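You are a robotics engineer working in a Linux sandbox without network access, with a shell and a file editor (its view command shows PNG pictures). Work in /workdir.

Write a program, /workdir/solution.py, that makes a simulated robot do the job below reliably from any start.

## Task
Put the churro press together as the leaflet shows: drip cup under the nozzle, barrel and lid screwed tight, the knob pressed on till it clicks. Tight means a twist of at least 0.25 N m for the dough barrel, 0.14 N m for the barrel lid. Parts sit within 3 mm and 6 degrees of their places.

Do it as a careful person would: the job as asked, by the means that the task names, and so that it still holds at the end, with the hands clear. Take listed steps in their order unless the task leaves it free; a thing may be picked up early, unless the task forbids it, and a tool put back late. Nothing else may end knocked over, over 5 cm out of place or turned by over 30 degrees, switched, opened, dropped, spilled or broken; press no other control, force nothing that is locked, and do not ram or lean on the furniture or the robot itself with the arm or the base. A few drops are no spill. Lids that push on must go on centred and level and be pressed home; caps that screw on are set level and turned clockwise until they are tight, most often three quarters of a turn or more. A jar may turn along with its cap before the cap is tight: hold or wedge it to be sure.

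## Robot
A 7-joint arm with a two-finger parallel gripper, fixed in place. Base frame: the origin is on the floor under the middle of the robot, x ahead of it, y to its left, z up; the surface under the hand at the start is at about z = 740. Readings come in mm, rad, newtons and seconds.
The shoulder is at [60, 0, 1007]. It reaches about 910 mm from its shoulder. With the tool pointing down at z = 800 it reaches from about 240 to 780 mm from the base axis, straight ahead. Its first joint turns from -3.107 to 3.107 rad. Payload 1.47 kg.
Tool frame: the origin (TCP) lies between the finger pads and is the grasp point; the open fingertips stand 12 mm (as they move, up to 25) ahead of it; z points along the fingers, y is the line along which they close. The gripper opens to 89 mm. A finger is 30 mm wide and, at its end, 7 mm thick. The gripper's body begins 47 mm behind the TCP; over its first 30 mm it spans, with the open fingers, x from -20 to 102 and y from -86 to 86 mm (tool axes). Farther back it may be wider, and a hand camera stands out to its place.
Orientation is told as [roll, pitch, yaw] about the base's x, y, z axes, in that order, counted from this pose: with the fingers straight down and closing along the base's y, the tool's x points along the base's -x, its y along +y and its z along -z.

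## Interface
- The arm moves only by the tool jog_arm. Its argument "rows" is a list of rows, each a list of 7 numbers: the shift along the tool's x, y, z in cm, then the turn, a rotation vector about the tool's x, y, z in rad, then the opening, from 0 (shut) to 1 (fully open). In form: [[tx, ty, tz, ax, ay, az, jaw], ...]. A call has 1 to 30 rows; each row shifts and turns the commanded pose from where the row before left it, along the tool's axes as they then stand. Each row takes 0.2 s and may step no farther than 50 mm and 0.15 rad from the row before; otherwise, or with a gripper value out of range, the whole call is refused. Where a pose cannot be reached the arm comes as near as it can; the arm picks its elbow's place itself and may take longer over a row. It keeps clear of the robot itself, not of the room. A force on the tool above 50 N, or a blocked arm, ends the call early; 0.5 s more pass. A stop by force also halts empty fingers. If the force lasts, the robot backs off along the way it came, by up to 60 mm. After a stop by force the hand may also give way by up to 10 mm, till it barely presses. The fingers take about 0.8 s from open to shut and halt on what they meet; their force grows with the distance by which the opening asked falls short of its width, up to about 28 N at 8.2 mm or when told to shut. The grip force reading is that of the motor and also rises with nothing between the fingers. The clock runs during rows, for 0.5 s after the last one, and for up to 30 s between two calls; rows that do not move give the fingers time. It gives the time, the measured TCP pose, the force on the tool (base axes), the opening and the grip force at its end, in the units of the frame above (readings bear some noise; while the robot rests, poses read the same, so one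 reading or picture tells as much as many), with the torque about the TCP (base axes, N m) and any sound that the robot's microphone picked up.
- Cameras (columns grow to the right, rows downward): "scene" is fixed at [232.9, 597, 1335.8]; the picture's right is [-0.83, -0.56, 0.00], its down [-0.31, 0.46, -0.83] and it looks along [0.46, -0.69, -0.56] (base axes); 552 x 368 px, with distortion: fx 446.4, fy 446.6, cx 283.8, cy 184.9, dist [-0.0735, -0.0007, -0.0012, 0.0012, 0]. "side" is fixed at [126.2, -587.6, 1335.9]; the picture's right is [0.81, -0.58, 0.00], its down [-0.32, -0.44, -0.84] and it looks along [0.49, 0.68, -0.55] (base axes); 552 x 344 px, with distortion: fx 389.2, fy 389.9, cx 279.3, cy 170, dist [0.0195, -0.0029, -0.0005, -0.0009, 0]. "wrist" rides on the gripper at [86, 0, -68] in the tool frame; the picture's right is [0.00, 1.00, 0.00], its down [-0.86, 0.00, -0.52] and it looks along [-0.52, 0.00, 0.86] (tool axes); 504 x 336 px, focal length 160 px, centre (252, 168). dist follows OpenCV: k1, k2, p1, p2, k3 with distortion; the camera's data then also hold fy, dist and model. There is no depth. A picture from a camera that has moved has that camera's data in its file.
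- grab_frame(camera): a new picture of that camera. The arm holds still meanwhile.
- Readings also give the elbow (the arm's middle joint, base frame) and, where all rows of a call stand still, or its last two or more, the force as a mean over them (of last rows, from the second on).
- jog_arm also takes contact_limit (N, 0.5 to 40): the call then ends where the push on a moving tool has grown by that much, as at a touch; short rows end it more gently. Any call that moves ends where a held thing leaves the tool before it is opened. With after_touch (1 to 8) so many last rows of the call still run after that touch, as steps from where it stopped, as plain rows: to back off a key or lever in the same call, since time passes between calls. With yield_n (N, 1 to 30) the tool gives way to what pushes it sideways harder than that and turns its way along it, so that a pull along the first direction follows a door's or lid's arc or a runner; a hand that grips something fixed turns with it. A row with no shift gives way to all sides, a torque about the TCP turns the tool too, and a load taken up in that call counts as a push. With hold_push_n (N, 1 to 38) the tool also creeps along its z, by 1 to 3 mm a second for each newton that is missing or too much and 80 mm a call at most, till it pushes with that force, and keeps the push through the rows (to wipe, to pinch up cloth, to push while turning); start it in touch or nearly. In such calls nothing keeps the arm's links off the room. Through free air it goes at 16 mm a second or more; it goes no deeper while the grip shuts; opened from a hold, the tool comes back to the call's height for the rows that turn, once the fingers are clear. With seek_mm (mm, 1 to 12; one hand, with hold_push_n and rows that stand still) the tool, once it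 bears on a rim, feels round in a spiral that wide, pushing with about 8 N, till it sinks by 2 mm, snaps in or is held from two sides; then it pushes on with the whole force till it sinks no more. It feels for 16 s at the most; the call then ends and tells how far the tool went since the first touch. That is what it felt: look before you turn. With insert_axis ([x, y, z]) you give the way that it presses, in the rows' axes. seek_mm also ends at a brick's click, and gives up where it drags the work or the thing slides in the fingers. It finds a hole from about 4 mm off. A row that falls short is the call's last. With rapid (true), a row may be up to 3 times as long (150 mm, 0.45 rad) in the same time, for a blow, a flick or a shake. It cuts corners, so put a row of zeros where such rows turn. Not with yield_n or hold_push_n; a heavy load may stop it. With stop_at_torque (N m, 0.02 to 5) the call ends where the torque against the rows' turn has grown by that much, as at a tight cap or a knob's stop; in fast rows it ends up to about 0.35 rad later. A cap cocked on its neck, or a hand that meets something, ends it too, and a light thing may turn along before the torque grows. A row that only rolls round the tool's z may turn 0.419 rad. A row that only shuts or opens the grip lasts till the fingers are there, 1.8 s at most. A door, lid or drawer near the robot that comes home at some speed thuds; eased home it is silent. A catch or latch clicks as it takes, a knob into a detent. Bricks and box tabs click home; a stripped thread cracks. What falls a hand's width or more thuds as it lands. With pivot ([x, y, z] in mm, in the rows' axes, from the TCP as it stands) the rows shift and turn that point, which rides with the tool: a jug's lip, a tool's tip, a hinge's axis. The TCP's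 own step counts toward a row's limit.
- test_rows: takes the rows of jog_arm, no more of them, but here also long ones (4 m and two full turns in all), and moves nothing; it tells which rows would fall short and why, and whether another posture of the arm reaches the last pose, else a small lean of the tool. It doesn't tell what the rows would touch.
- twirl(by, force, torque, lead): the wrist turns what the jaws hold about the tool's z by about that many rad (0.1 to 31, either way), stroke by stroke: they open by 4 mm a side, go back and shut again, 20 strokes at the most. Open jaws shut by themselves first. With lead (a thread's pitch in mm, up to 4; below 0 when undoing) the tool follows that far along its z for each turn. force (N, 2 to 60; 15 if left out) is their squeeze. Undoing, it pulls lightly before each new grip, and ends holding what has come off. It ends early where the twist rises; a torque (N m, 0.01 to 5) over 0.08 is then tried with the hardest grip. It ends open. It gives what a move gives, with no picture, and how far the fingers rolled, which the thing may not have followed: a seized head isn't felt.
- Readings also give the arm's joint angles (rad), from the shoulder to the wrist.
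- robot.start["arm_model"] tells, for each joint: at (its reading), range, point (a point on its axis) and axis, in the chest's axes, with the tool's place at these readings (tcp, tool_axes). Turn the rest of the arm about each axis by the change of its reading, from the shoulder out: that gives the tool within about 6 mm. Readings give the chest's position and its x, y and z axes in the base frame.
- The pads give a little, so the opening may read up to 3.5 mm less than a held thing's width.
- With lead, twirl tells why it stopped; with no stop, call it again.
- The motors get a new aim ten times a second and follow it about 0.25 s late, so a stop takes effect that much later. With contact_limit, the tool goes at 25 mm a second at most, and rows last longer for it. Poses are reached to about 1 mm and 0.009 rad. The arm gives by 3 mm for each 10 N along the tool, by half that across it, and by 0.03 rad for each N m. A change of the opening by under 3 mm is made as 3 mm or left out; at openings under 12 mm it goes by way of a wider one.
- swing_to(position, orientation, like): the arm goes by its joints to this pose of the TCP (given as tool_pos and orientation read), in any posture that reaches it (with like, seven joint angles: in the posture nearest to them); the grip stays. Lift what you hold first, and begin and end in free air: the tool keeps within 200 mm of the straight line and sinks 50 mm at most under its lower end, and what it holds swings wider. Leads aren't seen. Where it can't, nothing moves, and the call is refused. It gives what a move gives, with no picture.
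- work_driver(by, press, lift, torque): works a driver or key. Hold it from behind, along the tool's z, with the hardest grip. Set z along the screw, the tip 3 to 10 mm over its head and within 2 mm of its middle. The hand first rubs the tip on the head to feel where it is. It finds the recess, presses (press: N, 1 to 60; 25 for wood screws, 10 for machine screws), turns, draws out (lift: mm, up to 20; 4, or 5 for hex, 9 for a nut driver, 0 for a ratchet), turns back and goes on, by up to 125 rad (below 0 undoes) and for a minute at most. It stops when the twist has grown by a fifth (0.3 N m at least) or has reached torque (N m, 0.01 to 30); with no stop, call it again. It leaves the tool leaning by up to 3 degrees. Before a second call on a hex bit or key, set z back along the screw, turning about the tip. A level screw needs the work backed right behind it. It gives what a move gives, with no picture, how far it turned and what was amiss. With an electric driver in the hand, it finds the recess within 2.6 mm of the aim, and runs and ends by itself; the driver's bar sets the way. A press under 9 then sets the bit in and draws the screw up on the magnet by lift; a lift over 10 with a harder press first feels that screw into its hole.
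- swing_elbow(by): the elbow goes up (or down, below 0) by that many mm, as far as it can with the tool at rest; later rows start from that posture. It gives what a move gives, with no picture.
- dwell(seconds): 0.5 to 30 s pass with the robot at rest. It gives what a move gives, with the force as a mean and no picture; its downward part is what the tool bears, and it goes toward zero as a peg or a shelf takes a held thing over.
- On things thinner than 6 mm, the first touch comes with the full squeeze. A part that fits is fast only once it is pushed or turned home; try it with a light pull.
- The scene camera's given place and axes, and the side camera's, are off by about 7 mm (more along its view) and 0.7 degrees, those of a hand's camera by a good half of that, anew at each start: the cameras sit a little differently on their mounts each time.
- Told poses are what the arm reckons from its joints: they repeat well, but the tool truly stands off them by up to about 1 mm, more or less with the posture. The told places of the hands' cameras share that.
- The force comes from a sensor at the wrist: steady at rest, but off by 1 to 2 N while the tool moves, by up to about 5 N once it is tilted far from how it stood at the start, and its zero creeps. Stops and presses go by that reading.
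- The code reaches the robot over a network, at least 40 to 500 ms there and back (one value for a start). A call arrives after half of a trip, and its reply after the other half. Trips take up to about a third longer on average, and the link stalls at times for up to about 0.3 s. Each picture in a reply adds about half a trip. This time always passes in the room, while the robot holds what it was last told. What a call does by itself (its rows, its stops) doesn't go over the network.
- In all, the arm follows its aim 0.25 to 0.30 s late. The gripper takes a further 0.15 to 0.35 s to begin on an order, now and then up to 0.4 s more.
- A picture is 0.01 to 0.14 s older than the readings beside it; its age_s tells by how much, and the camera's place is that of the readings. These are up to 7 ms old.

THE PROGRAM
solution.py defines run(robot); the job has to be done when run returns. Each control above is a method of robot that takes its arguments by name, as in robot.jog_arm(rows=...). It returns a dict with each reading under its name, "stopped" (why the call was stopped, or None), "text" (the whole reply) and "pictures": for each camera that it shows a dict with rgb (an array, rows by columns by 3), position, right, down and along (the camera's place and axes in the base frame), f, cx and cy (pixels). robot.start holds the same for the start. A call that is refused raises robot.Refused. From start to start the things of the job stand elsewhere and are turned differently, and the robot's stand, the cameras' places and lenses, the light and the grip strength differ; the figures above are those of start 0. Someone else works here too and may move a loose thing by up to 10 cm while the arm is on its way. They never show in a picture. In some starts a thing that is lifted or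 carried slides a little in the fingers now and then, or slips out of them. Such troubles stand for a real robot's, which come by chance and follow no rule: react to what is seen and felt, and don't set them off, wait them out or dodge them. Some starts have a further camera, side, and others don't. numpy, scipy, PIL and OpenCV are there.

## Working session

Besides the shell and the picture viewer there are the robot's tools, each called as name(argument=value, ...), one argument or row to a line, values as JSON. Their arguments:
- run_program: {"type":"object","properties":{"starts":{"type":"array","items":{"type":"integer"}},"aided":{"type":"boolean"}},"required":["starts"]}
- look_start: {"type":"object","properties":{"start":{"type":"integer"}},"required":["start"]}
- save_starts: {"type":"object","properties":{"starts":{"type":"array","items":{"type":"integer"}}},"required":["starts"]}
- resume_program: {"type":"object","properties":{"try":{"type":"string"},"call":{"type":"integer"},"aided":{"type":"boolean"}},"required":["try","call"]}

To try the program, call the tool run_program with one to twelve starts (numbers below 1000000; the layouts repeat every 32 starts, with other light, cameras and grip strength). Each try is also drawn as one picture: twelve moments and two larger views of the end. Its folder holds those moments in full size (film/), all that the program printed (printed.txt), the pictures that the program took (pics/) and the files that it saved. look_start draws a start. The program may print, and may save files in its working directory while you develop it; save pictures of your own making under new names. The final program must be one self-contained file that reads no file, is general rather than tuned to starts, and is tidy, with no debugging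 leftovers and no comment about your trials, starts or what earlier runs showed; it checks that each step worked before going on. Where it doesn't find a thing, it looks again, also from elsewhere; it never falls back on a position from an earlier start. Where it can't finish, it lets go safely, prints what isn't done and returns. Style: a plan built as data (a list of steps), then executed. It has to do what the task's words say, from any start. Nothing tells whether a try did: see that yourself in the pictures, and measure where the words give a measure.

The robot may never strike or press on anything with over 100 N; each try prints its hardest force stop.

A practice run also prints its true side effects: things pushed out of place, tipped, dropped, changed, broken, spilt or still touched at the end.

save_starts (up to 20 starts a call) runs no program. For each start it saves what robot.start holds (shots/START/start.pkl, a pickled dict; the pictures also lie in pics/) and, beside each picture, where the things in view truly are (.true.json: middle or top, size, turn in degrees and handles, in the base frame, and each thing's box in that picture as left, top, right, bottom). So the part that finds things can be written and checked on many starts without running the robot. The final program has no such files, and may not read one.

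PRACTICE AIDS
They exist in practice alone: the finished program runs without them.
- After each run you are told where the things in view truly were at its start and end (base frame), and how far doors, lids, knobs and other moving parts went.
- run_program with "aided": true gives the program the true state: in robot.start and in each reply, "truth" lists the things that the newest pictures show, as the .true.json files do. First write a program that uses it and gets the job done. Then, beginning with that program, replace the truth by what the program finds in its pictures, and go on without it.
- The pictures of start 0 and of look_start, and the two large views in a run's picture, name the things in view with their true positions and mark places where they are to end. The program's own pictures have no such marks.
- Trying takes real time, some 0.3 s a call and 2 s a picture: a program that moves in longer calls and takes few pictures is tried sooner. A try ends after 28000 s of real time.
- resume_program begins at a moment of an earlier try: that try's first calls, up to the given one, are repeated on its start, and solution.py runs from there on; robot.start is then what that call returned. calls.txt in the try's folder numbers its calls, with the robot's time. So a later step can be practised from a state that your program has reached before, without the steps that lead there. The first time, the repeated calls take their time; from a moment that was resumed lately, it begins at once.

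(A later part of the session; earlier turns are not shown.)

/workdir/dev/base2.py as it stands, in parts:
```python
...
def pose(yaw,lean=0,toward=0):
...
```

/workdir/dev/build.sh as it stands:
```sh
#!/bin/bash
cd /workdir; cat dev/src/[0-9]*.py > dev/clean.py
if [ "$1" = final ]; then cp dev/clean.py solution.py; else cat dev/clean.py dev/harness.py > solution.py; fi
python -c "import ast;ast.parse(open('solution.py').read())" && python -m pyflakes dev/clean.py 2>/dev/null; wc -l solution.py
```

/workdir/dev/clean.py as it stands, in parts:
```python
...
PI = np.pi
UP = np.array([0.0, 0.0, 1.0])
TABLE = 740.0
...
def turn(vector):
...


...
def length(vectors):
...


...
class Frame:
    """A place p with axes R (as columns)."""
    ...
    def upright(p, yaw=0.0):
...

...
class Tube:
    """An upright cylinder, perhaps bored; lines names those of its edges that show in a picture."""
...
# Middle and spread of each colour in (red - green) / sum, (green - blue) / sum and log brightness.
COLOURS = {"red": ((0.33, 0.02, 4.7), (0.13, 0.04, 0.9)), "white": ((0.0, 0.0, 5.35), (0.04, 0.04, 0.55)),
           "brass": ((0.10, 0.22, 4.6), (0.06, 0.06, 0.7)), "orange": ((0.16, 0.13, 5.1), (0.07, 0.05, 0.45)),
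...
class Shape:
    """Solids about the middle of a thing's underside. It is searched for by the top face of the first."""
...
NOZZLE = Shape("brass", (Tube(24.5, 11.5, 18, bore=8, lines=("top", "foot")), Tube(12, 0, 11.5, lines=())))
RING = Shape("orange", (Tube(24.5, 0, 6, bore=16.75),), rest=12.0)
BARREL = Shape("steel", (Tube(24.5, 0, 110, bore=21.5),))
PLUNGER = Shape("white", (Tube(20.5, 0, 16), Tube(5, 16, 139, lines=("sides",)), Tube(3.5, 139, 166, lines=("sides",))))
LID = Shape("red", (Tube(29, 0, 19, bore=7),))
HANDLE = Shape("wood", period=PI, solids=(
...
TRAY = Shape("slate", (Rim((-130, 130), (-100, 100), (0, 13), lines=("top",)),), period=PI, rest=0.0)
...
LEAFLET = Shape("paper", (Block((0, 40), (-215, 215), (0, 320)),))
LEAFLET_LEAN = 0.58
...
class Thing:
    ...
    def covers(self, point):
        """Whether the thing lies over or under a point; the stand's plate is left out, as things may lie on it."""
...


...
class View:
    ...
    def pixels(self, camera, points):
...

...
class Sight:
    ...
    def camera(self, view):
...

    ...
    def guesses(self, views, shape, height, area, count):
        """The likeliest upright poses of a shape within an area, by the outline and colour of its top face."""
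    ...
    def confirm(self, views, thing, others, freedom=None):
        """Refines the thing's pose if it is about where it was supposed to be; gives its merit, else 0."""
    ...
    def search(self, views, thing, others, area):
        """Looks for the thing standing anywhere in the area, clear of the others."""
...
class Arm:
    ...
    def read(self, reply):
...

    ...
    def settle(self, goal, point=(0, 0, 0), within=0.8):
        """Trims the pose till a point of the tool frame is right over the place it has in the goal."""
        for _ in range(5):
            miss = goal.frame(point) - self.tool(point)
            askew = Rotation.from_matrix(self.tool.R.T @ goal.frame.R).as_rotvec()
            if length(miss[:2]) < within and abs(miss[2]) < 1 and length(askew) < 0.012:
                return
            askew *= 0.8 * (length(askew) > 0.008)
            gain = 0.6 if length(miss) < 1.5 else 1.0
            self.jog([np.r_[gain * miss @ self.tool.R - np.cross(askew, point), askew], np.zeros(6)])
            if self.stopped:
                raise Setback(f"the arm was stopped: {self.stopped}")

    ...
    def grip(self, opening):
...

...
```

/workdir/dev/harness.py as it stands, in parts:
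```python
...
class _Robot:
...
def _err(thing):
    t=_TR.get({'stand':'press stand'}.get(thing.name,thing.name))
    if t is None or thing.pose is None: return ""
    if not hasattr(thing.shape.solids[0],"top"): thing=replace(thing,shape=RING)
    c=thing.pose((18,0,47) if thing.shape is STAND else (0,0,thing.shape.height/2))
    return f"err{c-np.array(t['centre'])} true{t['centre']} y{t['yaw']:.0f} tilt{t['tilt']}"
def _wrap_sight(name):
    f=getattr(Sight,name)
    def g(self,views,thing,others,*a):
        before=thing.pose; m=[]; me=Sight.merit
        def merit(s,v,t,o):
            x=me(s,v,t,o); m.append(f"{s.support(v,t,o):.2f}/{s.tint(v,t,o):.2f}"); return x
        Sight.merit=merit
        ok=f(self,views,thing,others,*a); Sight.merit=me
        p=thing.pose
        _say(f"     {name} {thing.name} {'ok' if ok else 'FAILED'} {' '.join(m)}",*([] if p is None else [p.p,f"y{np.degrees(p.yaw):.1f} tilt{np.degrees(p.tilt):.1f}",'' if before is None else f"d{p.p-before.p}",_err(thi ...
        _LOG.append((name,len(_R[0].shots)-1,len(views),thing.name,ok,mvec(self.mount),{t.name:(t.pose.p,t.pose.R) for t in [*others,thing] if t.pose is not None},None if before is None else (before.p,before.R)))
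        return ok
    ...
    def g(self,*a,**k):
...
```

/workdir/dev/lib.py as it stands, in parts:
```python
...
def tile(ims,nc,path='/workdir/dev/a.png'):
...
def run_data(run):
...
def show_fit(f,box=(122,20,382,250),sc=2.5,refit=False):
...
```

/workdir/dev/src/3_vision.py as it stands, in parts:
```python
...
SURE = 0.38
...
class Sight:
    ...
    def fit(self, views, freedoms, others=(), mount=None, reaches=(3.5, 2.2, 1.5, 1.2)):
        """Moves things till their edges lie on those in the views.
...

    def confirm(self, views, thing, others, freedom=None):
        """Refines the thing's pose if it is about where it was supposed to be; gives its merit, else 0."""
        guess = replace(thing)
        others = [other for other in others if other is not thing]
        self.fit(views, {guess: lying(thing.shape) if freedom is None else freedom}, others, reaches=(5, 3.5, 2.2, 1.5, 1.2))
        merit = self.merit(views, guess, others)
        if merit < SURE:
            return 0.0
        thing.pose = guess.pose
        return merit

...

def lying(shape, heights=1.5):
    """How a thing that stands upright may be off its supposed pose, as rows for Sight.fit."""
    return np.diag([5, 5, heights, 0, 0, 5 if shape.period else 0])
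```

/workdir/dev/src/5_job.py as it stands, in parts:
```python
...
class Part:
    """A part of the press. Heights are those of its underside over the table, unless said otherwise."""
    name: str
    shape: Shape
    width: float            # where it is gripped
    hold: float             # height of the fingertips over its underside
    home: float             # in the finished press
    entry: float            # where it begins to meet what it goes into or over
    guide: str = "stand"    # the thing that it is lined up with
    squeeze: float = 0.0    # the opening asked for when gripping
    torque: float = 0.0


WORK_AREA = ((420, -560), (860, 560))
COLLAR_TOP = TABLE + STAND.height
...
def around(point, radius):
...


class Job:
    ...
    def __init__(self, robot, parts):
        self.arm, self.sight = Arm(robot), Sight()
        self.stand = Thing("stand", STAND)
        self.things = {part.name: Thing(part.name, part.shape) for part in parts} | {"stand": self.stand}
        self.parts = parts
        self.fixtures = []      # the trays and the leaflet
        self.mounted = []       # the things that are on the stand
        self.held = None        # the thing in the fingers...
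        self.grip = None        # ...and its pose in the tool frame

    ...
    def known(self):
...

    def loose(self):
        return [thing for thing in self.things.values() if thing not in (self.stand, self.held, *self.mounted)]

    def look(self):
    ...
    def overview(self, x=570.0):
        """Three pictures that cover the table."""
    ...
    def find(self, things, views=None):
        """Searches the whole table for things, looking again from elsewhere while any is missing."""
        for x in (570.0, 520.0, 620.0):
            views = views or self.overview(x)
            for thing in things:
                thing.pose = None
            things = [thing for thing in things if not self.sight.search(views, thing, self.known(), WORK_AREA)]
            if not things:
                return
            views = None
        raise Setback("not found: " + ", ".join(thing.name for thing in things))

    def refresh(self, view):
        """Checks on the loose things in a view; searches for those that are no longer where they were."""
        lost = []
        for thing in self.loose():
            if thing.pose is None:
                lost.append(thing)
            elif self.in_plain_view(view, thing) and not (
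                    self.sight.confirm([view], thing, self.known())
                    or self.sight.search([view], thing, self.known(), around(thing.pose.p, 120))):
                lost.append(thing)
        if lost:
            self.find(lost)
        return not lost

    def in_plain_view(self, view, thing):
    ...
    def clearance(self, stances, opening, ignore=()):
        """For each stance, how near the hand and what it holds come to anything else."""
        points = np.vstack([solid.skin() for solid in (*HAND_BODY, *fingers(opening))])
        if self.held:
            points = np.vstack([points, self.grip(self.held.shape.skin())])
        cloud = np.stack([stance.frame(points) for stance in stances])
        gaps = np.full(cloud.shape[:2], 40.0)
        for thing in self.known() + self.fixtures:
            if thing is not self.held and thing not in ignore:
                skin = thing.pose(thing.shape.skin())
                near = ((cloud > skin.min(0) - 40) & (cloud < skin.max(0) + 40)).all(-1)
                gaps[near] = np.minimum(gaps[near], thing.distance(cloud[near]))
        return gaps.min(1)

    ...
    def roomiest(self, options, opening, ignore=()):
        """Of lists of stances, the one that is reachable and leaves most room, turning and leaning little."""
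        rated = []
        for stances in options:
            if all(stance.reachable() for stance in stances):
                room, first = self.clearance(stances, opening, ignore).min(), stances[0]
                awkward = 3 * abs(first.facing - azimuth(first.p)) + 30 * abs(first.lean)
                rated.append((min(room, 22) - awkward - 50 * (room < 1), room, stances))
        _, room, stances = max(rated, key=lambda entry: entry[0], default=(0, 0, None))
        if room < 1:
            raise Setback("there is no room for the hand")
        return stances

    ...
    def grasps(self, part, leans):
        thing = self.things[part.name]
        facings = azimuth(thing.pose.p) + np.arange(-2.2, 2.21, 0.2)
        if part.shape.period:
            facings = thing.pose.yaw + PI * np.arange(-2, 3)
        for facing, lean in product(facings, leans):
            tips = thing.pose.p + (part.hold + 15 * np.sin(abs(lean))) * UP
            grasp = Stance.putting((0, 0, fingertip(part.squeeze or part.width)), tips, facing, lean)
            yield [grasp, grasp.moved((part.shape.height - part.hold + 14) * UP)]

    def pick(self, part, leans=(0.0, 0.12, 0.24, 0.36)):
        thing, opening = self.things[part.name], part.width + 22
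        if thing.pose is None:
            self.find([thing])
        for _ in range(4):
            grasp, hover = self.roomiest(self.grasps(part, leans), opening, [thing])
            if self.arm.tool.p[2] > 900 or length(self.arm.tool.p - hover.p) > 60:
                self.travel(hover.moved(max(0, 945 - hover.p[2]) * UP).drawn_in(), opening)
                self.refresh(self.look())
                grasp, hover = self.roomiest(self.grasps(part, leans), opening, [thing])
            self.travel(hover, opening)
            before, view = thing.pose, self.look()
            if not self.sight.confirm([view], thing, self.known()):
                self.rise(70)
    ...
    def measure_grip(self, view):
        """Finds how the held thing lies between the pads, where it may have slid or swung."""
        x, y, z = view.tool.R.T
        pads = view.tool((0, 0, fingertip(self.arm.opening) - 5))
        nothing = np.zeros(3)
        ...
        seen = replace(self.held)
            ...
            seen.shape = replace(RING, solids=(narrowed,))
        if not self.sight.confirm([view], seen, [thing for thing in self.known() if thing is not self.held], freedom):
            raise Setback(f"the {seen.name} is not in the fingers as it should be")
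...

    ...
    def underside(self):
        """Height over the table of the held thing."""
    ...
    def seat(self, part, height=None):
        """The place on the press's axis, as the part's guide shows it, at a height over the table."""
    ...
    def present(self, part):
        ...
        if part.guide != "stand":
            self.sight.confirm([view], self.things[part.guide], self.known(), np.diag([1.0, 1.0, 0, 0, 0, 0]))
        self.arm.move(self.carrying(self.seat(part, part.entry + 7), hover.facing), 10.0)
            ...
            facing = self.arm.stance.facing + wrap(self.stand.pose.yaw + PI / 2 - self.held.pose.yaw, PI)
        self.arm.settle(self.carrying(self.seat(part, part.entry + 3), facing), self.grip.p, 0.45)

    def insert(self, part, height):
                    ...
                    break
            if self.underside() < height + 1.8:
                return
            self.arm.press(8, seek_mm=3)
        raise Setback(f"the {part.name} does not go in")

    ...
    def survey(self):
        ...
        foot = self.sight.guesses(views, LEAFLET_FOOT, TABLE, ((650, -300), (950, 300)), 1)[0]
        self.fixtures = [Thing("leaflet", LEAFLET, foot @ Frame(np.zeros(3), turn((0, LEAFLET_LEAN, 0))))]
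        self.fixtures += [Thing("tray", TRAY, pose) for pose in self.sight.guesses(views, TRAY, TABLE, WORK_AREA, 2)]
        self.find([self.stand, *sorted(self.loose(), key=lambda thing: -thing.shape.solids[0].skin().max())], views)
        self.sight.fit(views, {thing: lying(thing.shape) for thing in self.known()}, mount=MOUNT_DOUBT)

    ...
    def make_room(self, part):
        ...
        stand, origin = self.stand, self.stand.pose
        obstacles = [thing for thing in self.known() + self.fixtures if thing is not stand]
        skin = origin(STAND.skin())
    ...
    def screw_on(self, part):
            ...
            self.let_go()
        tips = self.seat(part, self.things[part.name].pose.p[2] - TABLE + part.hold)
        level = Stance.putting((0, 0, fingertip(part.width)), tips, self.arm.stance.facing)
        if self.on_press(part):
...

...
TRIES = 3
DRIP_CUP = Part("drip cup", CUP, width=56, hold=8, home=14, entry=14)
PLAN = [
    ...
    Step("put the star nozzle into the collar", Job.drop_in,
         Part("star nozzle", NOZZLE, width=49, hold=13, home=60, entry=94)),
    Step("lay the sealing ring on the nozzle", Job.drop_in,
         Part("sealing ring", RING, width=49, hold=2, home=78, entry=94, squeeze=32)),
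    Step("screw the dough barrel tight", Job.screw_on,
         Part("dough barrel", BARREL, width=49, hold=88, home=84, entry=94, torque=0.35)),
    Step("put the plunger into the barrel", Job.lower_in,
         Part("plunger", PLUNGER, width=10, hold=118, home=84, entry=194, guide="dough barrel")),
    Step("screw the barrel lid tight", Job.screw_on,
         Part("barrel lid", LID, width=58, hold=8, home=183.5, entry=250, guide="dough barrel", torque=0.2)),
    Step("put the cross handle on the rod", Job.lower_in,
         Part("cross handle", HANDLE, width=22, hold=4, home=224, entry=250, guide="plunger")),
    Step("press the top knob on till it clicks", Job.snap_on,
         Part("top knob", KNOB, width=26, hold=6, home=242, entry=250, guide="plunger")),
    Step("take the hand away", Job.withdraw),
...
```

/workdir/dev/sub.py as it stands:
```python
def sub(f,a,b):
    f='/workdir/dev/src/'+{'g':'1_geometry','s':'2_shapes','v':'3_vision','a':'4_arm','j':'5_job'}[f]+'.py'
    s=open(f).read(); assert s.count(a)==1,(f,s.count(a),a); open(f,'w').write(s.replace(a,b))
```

View /workdir/dev/a.png

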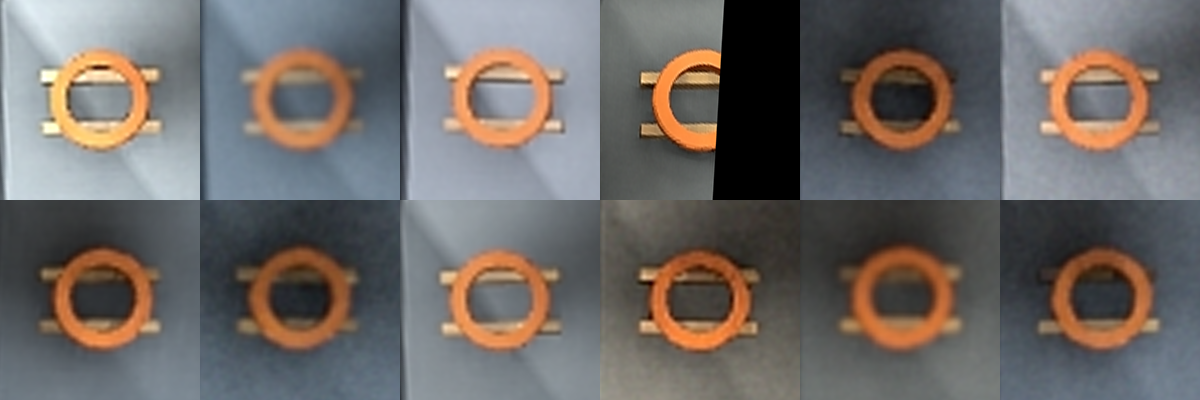

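```bash
cd /workdir; python - <<'E'
exec(open('dev/sub.py').read())
sub('j','width=49, hold=2, home=78, entry=94, squeeze=32','width=49, hold=-0.7, home=78, entry=94, squeeze=37.5')
sub('s','RING = Shape("orange", (Tube(24.5, 0, 6, bore=16.75),), rest=12.0)','RING = Shape("orange", (Tube(24.3, 0, 6, bore=16.6),), rest=12.0)')
sub('j','''            facings = thing.pose.yaw + PI * np.arange(-2, 3)
''','''            facings = thing.pose.yaw + PI * np.arange(-2, 3)
        elif part.shape is RING and thing.pose.p[2] > TABLE + RING.rest - 3:
            # It lies on two blocks that run across its tray; the fingertips pass outside them.
            tray = min(self.trays, key=lambda tray: length(tray.pose.p - thing.pose.p))
            facings = tray.pose.yaw + PI / 2 + PI * np.arange(-2, 2)
''')
sub('j','''        self.fixtures = []      # the trays and the leaflet
''','''        self.trays, self.leaflet = [], None
''')
sub('j','''    def loose(self):''','''    def obstacles(self):
        return self.known() + self.trays + [self.leaflet] * bool(self.leaflet)

    def loose(self):''')
sub('j','for thing in self.known() + self.fixtures:','for thing in self.obstacles():')
sub('j','[thing for thing in self.known() + self.fixtures if thing is not stand]','[thing for thing in self.obstacles() if thing is not stand]')
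sub('j','''        self.fixtures = [Thing("leaflet", LEAFLET, foot @ Frame(np.zeros(3), turn((0, LEAFLET_LEAN, 0))))]
        self.fixtures += [Thing("tray", TRAY, pose) for pose in self.sight.guesses(views, TRAY, TABLE, WORK_AREA, 2)]
''','''        self.leaflet = Thing("leaflet", LEAFLET, foot @ Frame(np.zeros(3), turn((0, LEAFLET_LEAN, 0))))
''')
sub('j','''            views = views or self.overview(x)
''','''            views = views or self.overview(x)
            self.trays = [Thing("tray", TRAY, pose) for pose in self.sight.guesses(views, TRAY, TABLE, WORK_AREA, 2)]
''')
sub('j','''        lost = []
        for thing in self.loose():
            if thing.pose is None:
                lost.append(thing)
            elif self.in_plain_view(view, thing) and not (
                    self.sight.confirm([view], thing, self.known())
                    or self.sight.search([view], thing, self.known(), around(thing.pose.p, 120))):
                lost.append(thing)
        if lost:
            self.find(lost)
        return not lost
''','''        lost = [thing for thing in self.loose() if thing.pose is None
                or self.in_plain_view(view, thing) and not self.sight.confirm([view], thing, self.known())]
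        if lost:
            self.find(lost)
''')
E
cut -c1-170 runs/021_start1/log.txt | sed -n '/present dough/,$p' | grep -v "^#[0-9]* PIC" | awk '/jog/{if($0~/o(1[0-9]|[0-9]|4[0-9])\.|stopped|limit/)print;next}{print}' | sed -n '5,70p'
```

```text
     confirm dough barrel ok 0.61/0.88 [705.7 250.7 743.7] y0.0 tilt0.0 d[0.7 0.1 0.2] err[-0.3  0.7 -0.3] true[706.0, 250.0, 799.0] y-90 tilt0
#148 jog_9 {'contact_limit': 5.0} t255.3 [704.9, 250.2, 853.6] [-0.003, 0.004, -2.574] F[-0.6, -0.3, -0.3] o70.9 g0.0  
#150 jog_1  t258.9 [705.9, 250.9, 855.1] [-0.003, 0.004, -2.574] F[-0.52, -0.28, -0.23] o48.5 g27.6  
#151 jog_3  t260.4 [705.1, 251.1, 879.6] [-0.003, 0.004, -2.573] F[-0.3, -0.3, -1.8] o48.5 g27.2  
     confirm dough barrel ok 0.50/0.80 [704.7 251.2 768.5] y32.7 tilt0.2 d[-0.6 -0.3  0.3] err[-0.1  1.3 -0.5] true[705.0, 250.0, 824.0] y-90 tilt0
#153 jog_4  t262.8 [693.9, 246.3, 969.6] [0.003, -0.002, -2.574] F[-0.4, -0.2, -1.8] o48.5 g28.2  
#154 jog_7  t265.3 [585.3, 95.9, 969.6] [-0.005, 0.011, -2.88] F[-0.5, 0.1, -1.4] o48.5 g27.4  
#155 jog_5  t267.2 [633.0, -27.9, 971.3] [0.002, 0.004, 3.091] F[-0.4, 0.2, -1.4] o48.5 g28.0  
#156 jog_1  t268.3 [630.9, -27.3, 969.3] [0.002, 0.004, 3.093] F[-0.4, 0.0, -1.8] o48.5 g27.4  
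     confirm dough barrel ok 0.40/0.52 [631.8 -27.4 857.5] y-2.7 tilt0.5 d[ 1.5 -0.  -0.8] err[1.6 0.9 4.5] true[630.0, -28.0, 908.0] y-126 tilt0
     confirm stand ok 0.63/0.34 [652.9 -29.3 739.9] y-179.8 tilt0.0 d[-0.3 -0.3 -0.1] err[-0.1  0.6 -0.1] true[635.0, -30.0, 787.0] y-90 tilt0
#158 jog_3  t270.4 [653.1, -29.4, 953.3] [0.002, 0.004, 3.093] F[-0.6, 0.0, -1.7] o48.5 g27.7  
     confirm dough barrel ok 0.52/0.55 [653.4 -29.5 838.3] y-2.7 tilt0.8 d[-0.4  0.1 -2.8] err[0.7 0.9 2.3] true[652.0, -30.0, 891.0] y-126 tilt0
#160 jog_2  t272.3 [653.7, -30.2, 952.8] [0.0, -0.007, 3.093] F[-0.3, -0.3, -1.8] o48.5 g27.9  
#161 jog_2  t273.6 [654.3, -28.5, 951.1] [0.0, -0.009, 3.093] F[-0.5, -0.4, -1.5] o48.5 g27.7  
#162 jog_2  t274.9 [654.2, -28.6, 951.1] [0.0, -0.009, 3.093] F[-0.5, -0.3, -1.6] o48.5 g27.3  
#163 jog_2  t276.2 [653.9, -30.0, 951.5] [0.0, -0.009, 3.093] F[-0.6, -0.1, -1.5] o48.5 g28.1  
#164 jog_2  t277.5 [654.8, -29.6, 951.8] [0.0, -0.009, 3.093] F[-0.4, -0.1, -1.7] o48.5 g27.4  
== insert dough barrel
#165 jog_8 {'contact_limit': 4.0} t279.4 [653.9, -29.5, 947.0] [0.0, -0.009, 3.093] F[-2.0, -0.7, -2.1] o48.5 g27.5 stopped in row 5: the force on the tool changed by as 
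#166 jog_5 {'hold_push_n': 8, 'seek_mm': 3} t297.0 [653.6, -29.5, 946.2] [0.0, 0.004, 3.072] F[-1.2, -1.22, 5.69] o48.5 g27.5  ['the tool went since the first touch: [-0.
#167 jog_3 {'contact_limit': 4.0} t298.6 [653.7, -29.5, 946.2] [0.0, 0.0, 3.087] F[-0.9, -0.5, -0.8] o48.5 g27.8 stopped in row 3: the force on the tool changed by as muc
== let_go 
#170 twir0 {'by': 16, 'force': 25, 'torque': 0.35, 'lead': 3.0} t365.0 [653.4, -29.2, 936.6] [0.004, 0.005, -2.602] F[-0.35, -0.11, 0.04] o72.4 g0.0 the twist at the wris
== rise_clear dough barrel
== check_seated dough barrel
     confirm stand ok 0.64/0.22 [653.  -29.4 740.4] y-179.9 tilt0.0 d[ 0.1 -0.1  0.4] err[-0.   0.5  0.4] true[635.0, -30.0, 787.0] y-90 tilt0
     confirm dough barrel ok 0.64/0.60 [653.7 -29.5 822.7] y-3.0 tilt0.4 d[ 0.8 -0.1 -1.3] err[ 0.4  0.7 -1.3] true[653.0, -30.0, 879.0] y-135 tilt0
== present plunger
== pick plunger
     confirm plunger ok 0.67/0.51 [705.  165.8 743.9] y0.0 tilt0.0 d[0.1 0.9 0.2] err[-1.   0.8 -0.1] true[706.0, 165.0, 827.0] y-90 tilt0
     confirm plunger ok 0.68/0.50 [705.3 165.7 744.2] y0.0 tilt0.0 d[ 0.3 -0.1  0.3] err[-0.7  0.7  0.2] true[706.0, 165.0, 827.0] y-90 tilt0
#179 jog_16 {'contact_limit': 5.0} t382.4 [705.1, 165.9, 887.3] [0.002, 0.002, -2.89] F[-0.2, -0.2, 0.1] o32.5 g0.1  
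#180 jog_1  t384.1 [705.1, 166.0, 887.7] [0.002, 0.002, -2.89] F[-0.26, -0.24, 0.07] o9.7 g28.0  
#181 jog_3  t385.6 [705.2, 165.9, 912.7] [0.002, 0.002, -2.89] F[-0.2, -0.3, -1.4] o9.7 g27.7  
     confirm plunger ok 0.73/0.74 [705.1 165.4 768.7] y14.4 tilt0.5 d[-0.6 -0.1 -0.1] err[-0.2  0.7 -0.3] true[706.0, 165.0, 852.0] y-90 tilt0
#183 jog_7  t388.5 [653.4, 151.9, 1102.3] [-0.009, 0.004, -2.89] F[-0.4, -0.5, -1.1] o9.7 g28.0  
#184 jog_7  t390.8 [632.6, -29.7, 1104.0] [0.0, 0.009, 3.093] F[-0.2, -0.2, -1.1] o9.7 g27.5  
#185 jog_1  t391.9 [631.5, -27.3, 1102.3] [0.001, 0.009, 3.095] F[-0.2, -0.3, -1.2] o9.7 g28.6  
     confirm plunger ok 0.70/0.76 [632.3 -27.2 958.9] y-2.7 tilt0.2 d[0.1 0.1 0.1] err[ 0.5  0.8 -0.1] true[632.0, -28.0, 1042.0] y-107 tilt0
     confirm stand ok 0.56/0.23 [652.4 -28.7 739.6] y-179.7 tilt0.0 d[-0.6  0.7 -0.4] err[-0.6  1.1 -0.4] true[635.0, -30.0, 787.0] y-90 tilt0
     confirm dough barrel ok 0.50/0.54 [652.9 -29.2 824. ] y-2.8 tilt0.0 d[-0.3 -0.4  0. ] err[-0.1  0.8  0. ] true[653.0, -30.0, 879.0] y-135 tilt0
#187 jog_3  t394.1 [651.8, -29.6, 1084.7] [0.004, 0.017, 3.094] F[-0.6, -0.3, -0.9] o9.7 g28.5  
     confirm plunger ok 0.70/0.76 [653.4 -30.1 940.7] y-2.7 tilt0.4 d[-0.1 -0.  -0.3] err[-0.1  1.2 -0.3] true[653.0, -31.0, 1024.0] y-107 tilt1
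#189 jog_2  t396.0 [650.8, -28.7, 1081.3] [0.004, 0.017, 3.094] F[-0.3, -0.3, -1.1] o9.7 g28.1  
#190 jog_2  t397.3 [652.2, -29.3, 1080.7] [-0.004, 0.012, 3.094] F[-0.4, -0.3, -1.1] o9.7 g27.5  
#191 jog_2  t398.6 [652.1, -29.3, 1080.6] [-0.004, 0.012, 3.094] F[-0.4, -0.3, -1.0] o9.7 g28.6  
#192 jog_2  t399.9 [652.1, -29.2, 1080.6] [-0.004, 0.012, 3.094] F[-0.3, -0.4, -1.0] o9.7 g27.5  
#193 jog_2  t401.2 [651.8, -30.5, 1080.7] [-0.004, 0.012, 3.094] F[-0.3, -0.2, -1.2] o9.7 g28.2  
== insert plunger
#194 jog_8 {'contact_limit': 4.0} t403.7 [652.0, -30.5, 1072.4] [-0.004, 0.012, 3.094] F[-0.3, -0.3, -1.0] o9.7 g27.9  
#195 jog_25 {'contact_limit': 4.0} t409.6 [652.5, -30.5, 971.6] [-0.004, 0.012, 3.094] F[-0.4, -0.1, -1.0] o9.7 g28.3  
#196 jog_6 {'contact_limit': 4.0} t411.7 [653.3, -30.3, 967.6] [-0.002, 0.012, 3.094] F[-1.0, 0.2, 2.8] o9.7 g27.8  
== let_go 
== rise_clear plunger
== check_seated plunger
     confirm stand ok 0.59/0.23 [652.7 -29.2 739.7] y-179.7 tilt0.0 d[ 0.4 -0.5 -0.3] err[-0.3  0.7 -0.3] true[635.0, -30.0, 787.0] y-90 tilt0
     confirm plunger FAILED 0.58/0.02 [653.2 -29.7 824. ] y-2.8 tilt0.0 d[0. 0. 0.] err[-0.8  1.3  0. ] true[654.0, -31.0, 907.0] y-107 tilt0
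!!!! SETBACK the plunger is not seated
== recover plunger
== locate plunger
     confirm stand FAILED 0.45/0.22 [652.7 -29.2 740. ] y-179.7 tilt0.0 d[0. 0. 0.] err[-0.3  0.7  0. ] true[635.0, -30.0, 787.0] y-90 tilt0
     search stand FAILED 0.42/0.20 0.37/0.18 0.22/0.13 0.21/0.22 0.24/0.09 0.20/0.11 0.20/0.11 0.24/0.09 0.26/0.06 0.28/0.06 [652.7 -29.2 740. ] y-179.7 tilt0.0 d[0. 0. 0
!!!! SETBACK the stand is not where it was
== recover plunger
== locate plunger
```

```bash
cd /workdir; grep -n "PIC" runs/021_start1/log.txt | tail -16 | tr '\n' ' '; grep "^#166" runs/021_start1/log.txt; python - <<'E'
exec(open('/workdir/dev/lib.py').read())
V,F=run_data('021_start1')
sel=[f for f in F if f['kind']=='confirm' and f['k']>=41]
pick=[f for f in sel if f['name']=='dough barrel'][:5]; print([(f['k'],f['name']) for f in sel])
ims=[show_fit(f,(152,60,352,250),2) for f in pick[:3]]+[show_fit(f,(152,60,352,250),2) for f in [f for f in sel if f['name']=='plunger'][-1:]+[f for f in sel if f['name']=='stand'][-3:-1]]
tile(ims,3)
E
```

```text
222:#135 PIC 37 231:#141 PIC 38 239:#145 PIC 39 243:#147 PIC 40 249:#152 PIC 41 255:#157 PIC 42 259:#159 PIC 43 278:#173 PIC 44 285:#176 PIC 45 288:#178 PIC 46 293:#182 PIC 47 298:#186 PIC 48 303:#188 PIC 49 320:#200 PIC 50 329:#204 PIC 51 338:#208 PIC 52 #166 jog_5 {'hold_push_n': 8, 'seek_mm': 3} t297.0 [653.6, -29.5, 946.2] [0.0, 0.004, 3.072] F[-1.2, -1.22, 5.69] o48.5 g27.5  ['the tool went since the first touch: [-0.2, 0.0, -0.7]']
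[(41, 'dough barrel'), (42, 'dough barrel'), (42, 'stand'), (43, 'dough barrel'), (44, 'stand'), (44, 'dough barrel'), (45, 'plunger'), (46, 'plunger'), (47, 'plunger'), (48, 'plunger'), (48, 'stand'), (48, 'dough barrel'), (49, 'plunger'), (50, 'stand'), (50, 'plunger'), (51, 'stand'), (52, 'stand')]
```

View /workdir/dev/a.png

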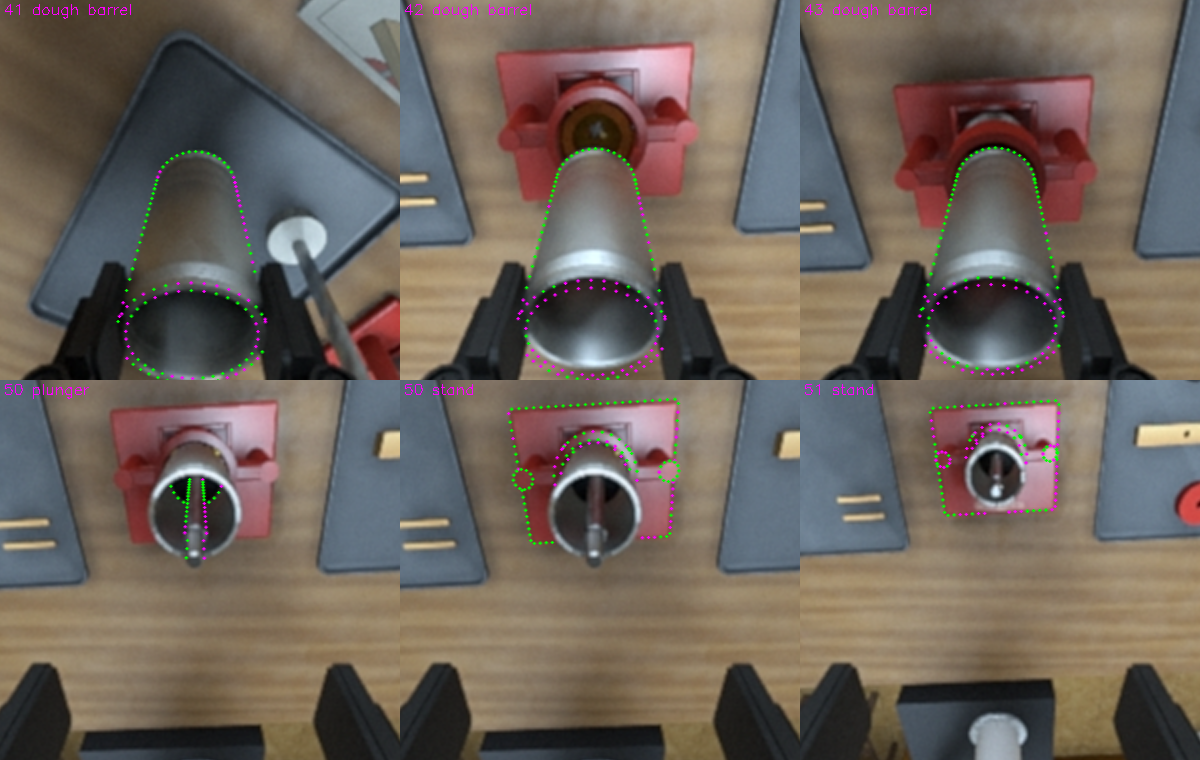

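```bash
cd /workdir; python - <<'E'
exec(open('/workdir/dev/lib.py').read())
V,F=run_data('021_start1')
ims=[]
for k in (45,46,47,48,50):
    f=[f for f in F if f['k']==k and f['name']=='plunger'][0]; v=f['views'][-1]; S=f['S']; t=f['T']['plunger']
    cam=S.camera(v); eye=cam.p-t.pose.p; side=np.cross(UP,eye); side/=length(side)
    u,w=np.meshgrid(np.arange(-12,12,.1),np.arange(180,125,-.1))
    P=t.pose(w[...,None]*UP)+u[...,None]*side
    im=cv2.remap(v.raw[...,::-1],v.pixels(cam,P).astype('f4'),None,cv2.INTER_CUBIC)
    for z in range(130,180,5): im[int((180-z)*10),:10]=255; cv2.putText(im,str(z),(12,int((180-z)*10)+4),0,.4,(255,0,255))
    print(k,np.degrees(np.arctan2(length(eye[:2]),eye[2]-166)).round(),length(eye-166*UP).round()); ims.append(im)
tile(ims,5)
E
```

```text
45 40.0 137.0
46 40.0 138.0
47 63.0 99.0
48 62.0 98.0
50 26.0 121.0
```

View /workdir/dev/a.png

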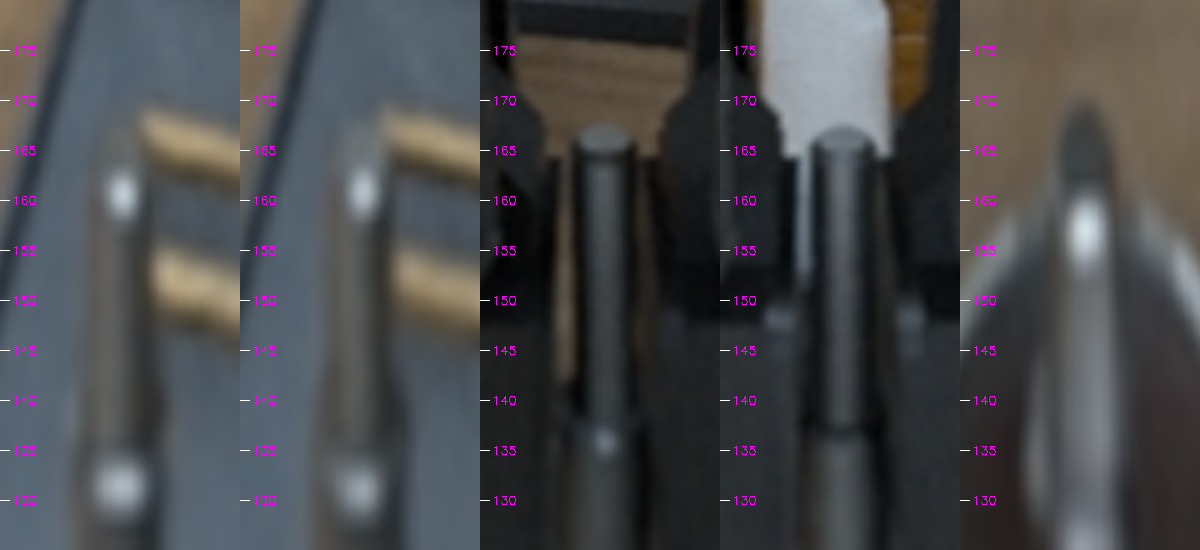

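```bash
cd /workdir; python - <<'E'
exec(open('dev/sub.py').read())
sub('s','"red": ((0.33, 0.02, 4.7), (0.13, 0.04, 0.9))','"red": ((0.29, 0.015, 4.7), (0.14, 0.04, 0.9))')
sub('s','''PLUNGER = Shape("white", (Tube(20.5, 0, 16), Tube(5, 16, 139, lines=("sides",)), Tube(3.5, 139, 166, lines=("sides",))))
''','''ROD = Shape("steel", (Tube(3.2, 139, 166, lines=("top", "sides")), Tube(4.8, 16, 139, lines=("sides",))))
PLUNGER = Shape("white", (Tube(20.5, 0, 16), *ROD.solids))
''')
s=open('dev/src/3_vision.py').read()
a=s.index('    def confirm(self'); b=s.index('def lying(')
s=s[:a]+'''    def choose(self, views, thing, others, poses, freedom, reaches):
        """Fits the thing from each of some poses and gives it the best outcome, if that is a sure one."""
        others = [other for other in others if other is not thing]
        best, found = SURE, None
        for pose in poses:
            guess = replace(thing, pose=pose)
            self.fit(views, {guess: freedom}, others, reaches=reaches)
            merit = self.merit(views, guess, others)
            if merit > best:
                best, found = merit + 0.02, guess.pose
        thing.pose = found or thing.pose
        return found is not None

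    def confirm(self, views, thing, others, freedom=None, shifts=(0,)):
        """Refines the thing's pose if it is about where it was supposed to be, or at one of the shifts from there."""
        poses = [Frame(thing.pose.p + shift, thing.pose.R) for shift in shifts]
        freedom = lying(thing.shape) if freedom is None else freedom
        return self.choose(views, thing, others, poses, freedom, (5, 3.5, 2.2, 1.5, 1.2))

    def search(self, views, thing, others, area):
        """Looks for the thing standing anywhere in the area, clear of the others."""
        poses = [pose for pose in self.guesses(views, thing.shape, TABLE + thing.shape.rest, area, 5)
                 if not any(other.covers(pose.p) for other in others if other is not thing)]
        return self.choose(views, thing, others, poses, lying(thing.shape, 5), (5, 5, 3.5, 2.2, 1.5))


'''+s[b:]
open('dev/src/3_vision.py','w').write(s)
sub('j','''        if not self.sight.confirm([view], seen, [thing for thing in self.known() if thing is not self.held], freedom):''','''        others = [thing for thing in self.known() if thing is not self.held]
        if not self.sight.confirm([view], seen, others, freedom, [slid * z for slid in (0, 3, 6, 10, 14)]):''')
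sub('j','''    torque: float = 0.0

''','''    torque: float = 0.0
    fitted: Shape = None    # how it looks in the press, if part of it is hidden there

''')
sub('j','''        for _ in range(4):
            stages = ''','''        self.held.shape = part.fitted or part.shape
        for _ in range(3):
            stages = ''')
sub('j','''            if self.underside() < height + 1.8:
                return
''','''            if self.underside() > height + 1.8:
                self.measure_grip(self.look())
            if self.underside() < height + 1.8:
                return
''')
sub('j','''        rated = []
        for height in np.arange(part.home, part.entry + 1, 6):
            thing.pose = Frame.upright(self.seat(part, height), yaw)
            rated.append((self.sight.confirm([view], thing, self.known(), np.diag([2, 2, 3, 4, 4, 4])), thing.pose))
        merit, thing.pose = max(rated, key=lambda entry: entry[0])
        if not merit:
            self.mounted.remove(thing)
            thing.pose = None
            self.find([thing])
''','''        thing.shape, thing.pose = part.fitted or part.shape, Frame.upright(self.seat(part), yaw)
        shifts = [up * UP for up in np.arange(0, part.entry - part.home + 1, 6)]
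        if not self.sight.confirm([view], thing, self.known(), np.diag([2, 2, 3, 4, 4, 4]), shifts):
            self.mounted.remove(thing)
            thing.shape, thing.pose = part.shape, None
            self.find([thing])
''')
sub('j','width=56, hold=8,','width=56, hold=2.5,')
sub('j','width=49, hold=13,','width=49, hold=8,')
sub('j','width=49, hold=88,','width=49, hold=78,')
sub('j','entry=194, guide="dough barrel"))','entry=194, guide="dough barrel", fitted=ROD))')
sub('j','width=58, hold=8,','width=58, hold=2.5,')
sub('j','width=22, hold=4, home=224, entry=250, guide="plunger"','width=22, hold=2.5, home=224, entry=250, guide="barrel lid"')
sub('j','width=26, hold=6, home=242, entry=250, guide="plunger"','width=26, hold=3, home=242, entry=250, guide="cross handle"')
sub('j','''        tips = self.seat(part, self.things[part.name].pose.p[2] - TABLE + part.hold)
''','''        tips = self.seat(part, self.things[part.name].pose.p[2] - TABLE + max(part.hold, 8))
''')
sub('j','''self.things[part.guide], self.known(), np.diag([1.0, 1.0, 0, 0, 0, 0]))''','''self.things[part.guide], self.known(), np.diag([1.5, 1.5, 0.7, 0, 0, 1]))''')
sub('j','self.grip.p, 0.45)','self.grip.p, 0.6)')
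sub('a','''        for _ in range(5):
            miss''','''        for _ in range(4):
            miss''')
E
python - <<'E'
s=open('/workdir/dev/harness.py').read()
s=s.replace('def g(self,views,thing,others,*a):','def g(self,views,thing,others,*a,**k):').replace('ok=f(self,views,thing,others,*a);','ok=f(self,views,thing,others,*a,**k);')
s=s.replace("{' '.join(m)}","{' '.join(m[:6])}")
s=s.replace("""c=thing.pose((18,0,47)""","""c=thing.pose((18,0,47)""")
open('/workdir/dev/harness.py','w').write(s)
E
dev/build.sh
```

```text
1361 solution.py
```

run_program(
  starts=[1],
  aided=true,
)

```text
start 1: the program ran to its end; ended at 491 s after 211 calls; force stops 0; side effects: none; picture: runs/025_start1/film.png
truly, at the start (base frame, mm): press stand middle [635.0, -30.0, 787.0], turned -90.0 degrees; drip cup middle [570.0, -225.0, 753.0], turned -90.0 degrees; star nozzle middle [585.0, 255.0, 753.0], turned -90.0 degrees; sealing ring middle [585.0, 168.0, 755.0], turned -90.0 degrees; plunger middle [705.0, 165.0, 827.0], turned -90.0 degrees; cross handle middle [660.0, -270.0, 753.0], turned -90.0 degrees; dough barrel middle [705.0, 250.0, 799.0], turned -90.0 degrees; barrel lid middle [570.0, -312.0, 753.0], turned -90.0 degrees; top knob middle [727.0, -270.0, 756.0], turned -90.0 degrees; grey spares tray middle [645.0, -270.0, 746.0], turned -90.0 degrees
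truly, at the end (base frame, mm): press stand middle [572.0, 5.0, 787.0], turned -84.0 degrees; drip cup middle [589.0, 7.0, 763.0], turned -77.0 degrees; star nozzle middle [589.0, 7.0, 809.0], turned 174.0 degrees; sealing ring middle [589.0, 7.0, 821.0], turned 179.0 degrees; plunger middle [590.0, 6.0, 907.0], turned -104.0 degrees; cross handle middle [590.0, 7.0, 973.0], turned -83.0 degrees; dough barrel middle [589.0, 7.0, 879.0], turned -132.0 degrees; barrel lid middle [589.0, 7.0, 933.0], turned -51.0 degrees; top knob middle [727.0, -270.0, 756.0], turned -90.0 degrees; grey parts tray middle [645.0, 210.0, 746.0], turned -90.0 degrees; churro press leaflet middle [905.0, 43.0, 873.0], turned -91.0 degrees; grey spares tray middle [645.0, -270.0, 746.0], turned -90.0 degrees
While trying to measure the stand: the stand has moved
While trying to put the cross handle on the rod: the stand is not where it was
While trying to put the cross handle on the rod: the stand is not where it was
While trying to put the cross handle on the rod: the stand is not where it was
Not done: put the cross handle on the rod; press the top knob on till it clicks; take the hand away
calls 211 pics 52 cpu 30
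```

```bash
cd /workdir; cut -c1-170 runs/025_start1/log.txt | sed -n '/present barrel lid/,/recover/p' | grep -v "^#[0-9]* PIC" | awk '/jog/{if($0~/stopped|limit|hold_push/)print;next}{print}' | sed -n '3,70p';  python - <<'E'
exec(open('/workdir/dev/lib.py').read())
V,F=run_data('025_start1')
sel=[f for f in F if f['kind']=='confirm' and f['name']=='stand'][-6:]
tile([show_fit(f,(152,40,352,230),2) for f in sel],3)
E
```

```text
     confirm barrel lid ok 0.66/0.53 [ 569.7 -311.3  743.9] y0.0 tilt0.0 d[0.1 0.  0.4] err[-0.3  0.7  0.4] true[570.0, -312.0, 753.0] y-90 tilt0
     confirm cross handle ok 0.75/0.69 [ 660.1 -268.3  742.1] y-90.1 tilt0.0 d[-0.2  1.4 -0.3] err[ 0.1  1.7 -1.9] true[660.0, -270.0, 753.0] y-90 tilt0
     confirm top knob ok 0.49/0.33 [ 725.  -270.1  742.9] y0.0 tilt0.0 d[-0.7 -2.  -0.3] err[-2.  -0.1 -1.1] true[727.0, -270.0, 756.0] y-90 tilt0
     confirm barrel lid ok 0.63/0.87 [ 570.5 -311.8  744.5] y0.0 tilt0.0 d[ 0.9 -0.5  0.6] err[0.5 0.2 1. ] true[570.0, -312.0, 753.0] y-90 tilt0
#155 jog_8 {'contact_limit': 5.0} t337.3 [567.5, -310.4, 769.6] [0.0, 0.122, 2.597] F[-0.4, -0.2, -0.2] o80.0 g0.1  
     confirm barrel lid ok 0.60/0.81 0.60/0.81 0.35/0.84 0.18/0.64 0.25/0.63 [ 571.  -311.   769.4] y-31.5 tilt0.1 d[ 0.1  0.4 -0.2] err[ 1.1  0.9 -0.1] true[570.0, -312.
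     confirm barrel lid ok 0.65/0.83 0.65/0.83 0.22/0.83 0.20/0.67 0.27/0.65 [ 567.5    7.3 1014.3] y0.4 tilt1.3 d[-0.7  0.1 -0.3] err[ 0.7  1.4 -0.2] true[567.0, 6.0, 10
     confirm stand ok 0.54/0.38 [588.7   7.7 739.3] y-173.4 tilt0.0 d[ 0.2  0.3 -0.7] err[-1.2  0.7 -0.7] true[572.0, 5.0, 787.0] y-84 tilt0
     confirm dough barrel ok 0.58/0.64 [589.2   7.6 823.9] y0.9 tilt0.0 d[-0.1  0.2 -0.1] err[ 0.2  0.6 -0.1] true[589.0, 7.0, 879.0] y-132 tilt0
     confirm barrel lid ok 0.66/0.82 0.66/0.82 0.18/0.83 0.13/0.70 0.29/0.67 [589.6   8.4 996.5] y0.8 tilt0.8 d[ 0.1  0.1 -0.4] err[0.5 1.3 0. ] true[589.0, 7.0, 1006.0] 
== insert barrel lid
#168 jog_8 {'contact_limit': 4.0} t359.9 [585.7, 7.4, 1010.6] [-0.004, 0.138, -3.124] F[-0.4, -0.3, -0.7] o57.6 g27.8  
#169 jog_13 {'contact_limit': 4.0} t363.4 [586.2, 7.2, 960.8] [-0.004, 0.138, -3.124] F[-0.1, -0.5, -0.5] o57.6 g27.5  
#170 jog_7 {'contact_limit': 4.0} t365.5 [586.4, 7.4, 955.3] [-0.002, 0.138, -3.124] F[-0.3, -0.2, -0.3] o57.6 g27.5 stopped in row 6: the force on the tool changed by as
== let_go 
#173 twir0 {'by': 16, 'force': 25, 'torque': 0.2, 'lead': 3.0} t428.9 [589.3, 7.8, 953.6] [0.014, 0.0, -3.077] F[-0.36, -0.38, -0.16] o72.0 g0.2 the twist at the wrist ro
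== rise_clear barrel lid
== check_seated barrel lid
     confirm stand ok 0.60/0.37 [588.6   7.8 739.9] y-173.4 tilt0.0 d[-0.   0.1 -0.1] err[-1.2  0.7 -0.1] true[572.0, 5.0, 787.0] y-84 tilt0
     confirm barrel lid ok 0.68/0.54 [589.3   7.7 922.7] y0.8 tilt0.4 d[ 0.1  0.  -0.8] err[ 0.3  0.7 -0.8] true[589.0, 7.0, 933.0] y-51 tilt0
== present cross handle
== pick cross handle
     confirm cross handle ok 0.74/0.16 [ 660.2 -268.3  742.9] y-90.0 tilt0.0 d[ 0.1 -0.   0.7] err[ 0.2  1.7 -1.1] true[660.0, -270.0, 753.0] y-90 tilt0
     confirm top knob ok 0.51/0.54 [ 725.5 -269.9  742.8] y0.0 tilt0.0 d[ 0.5  0.2 -0.1] err[-1.5  0.1 -1.2] true[727.0, -270.0, 756.0] y-90 tilt0
     confirm cross handle ok 0.86/0.50 [ 660.5 -269.6  743.7] y-89.9 tilt0.0 d[ 0.3 -1.3  0.9] err[ 0.5  0.4 -0.3] true[660.0, -270.0, 753.0] y-90 tilt0
#185 jog_8 {'contact_limit': 5.0} t448.8 [661.0, -269.2, 770.7] [-0.001, 0.002, 1.576] F[-0.2, -0.2, 0.3] o44.5 g0.0  
     confirm cross handle ok 0.74/0.41 0.74/0.41 0.47/0.39 0.37/0.37 0.28/0.36 [ 660.6 -269.4  768.3] y-89.9 tilt0.1 d[0.5 0.3 0.4] err[ 0.6  0.6 -0.7] true[660.0, -270.0
     confirm cross handle ok 0.76/0.56 0.75/0.56 0.75/0.56 0.30/0.46 0.22/0.52 [ 617.2   33.  1015.1] y-83.7 tilt0.2 d[ 0.1  0.1 -0.1] err[0.2 1.  0.1] true[617.0, 32.0, 
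     confirm stand FAILED 0.43/0.25 [588.6   7.8 740. ] y-173.4 tilt0.0 d[0. 0. 0.] err[-1.2  0.7  0. ] true[572.0, 5.0, 787.0] y-84 tilt0
     search stand FAILED 0.30/0.29 0.28/0.41 0.23/0.50 0.32/0.59 0.11/0.33 0.14/0.30 [588.6   7.8 740. ] y-173.4 tilt0.0 d[0. 0. 0.] err[-1.2  0.7  0. ] true[572.0, 5.0, 
!!!! SETBACK the stand is not where it was
== recover cross handle
```

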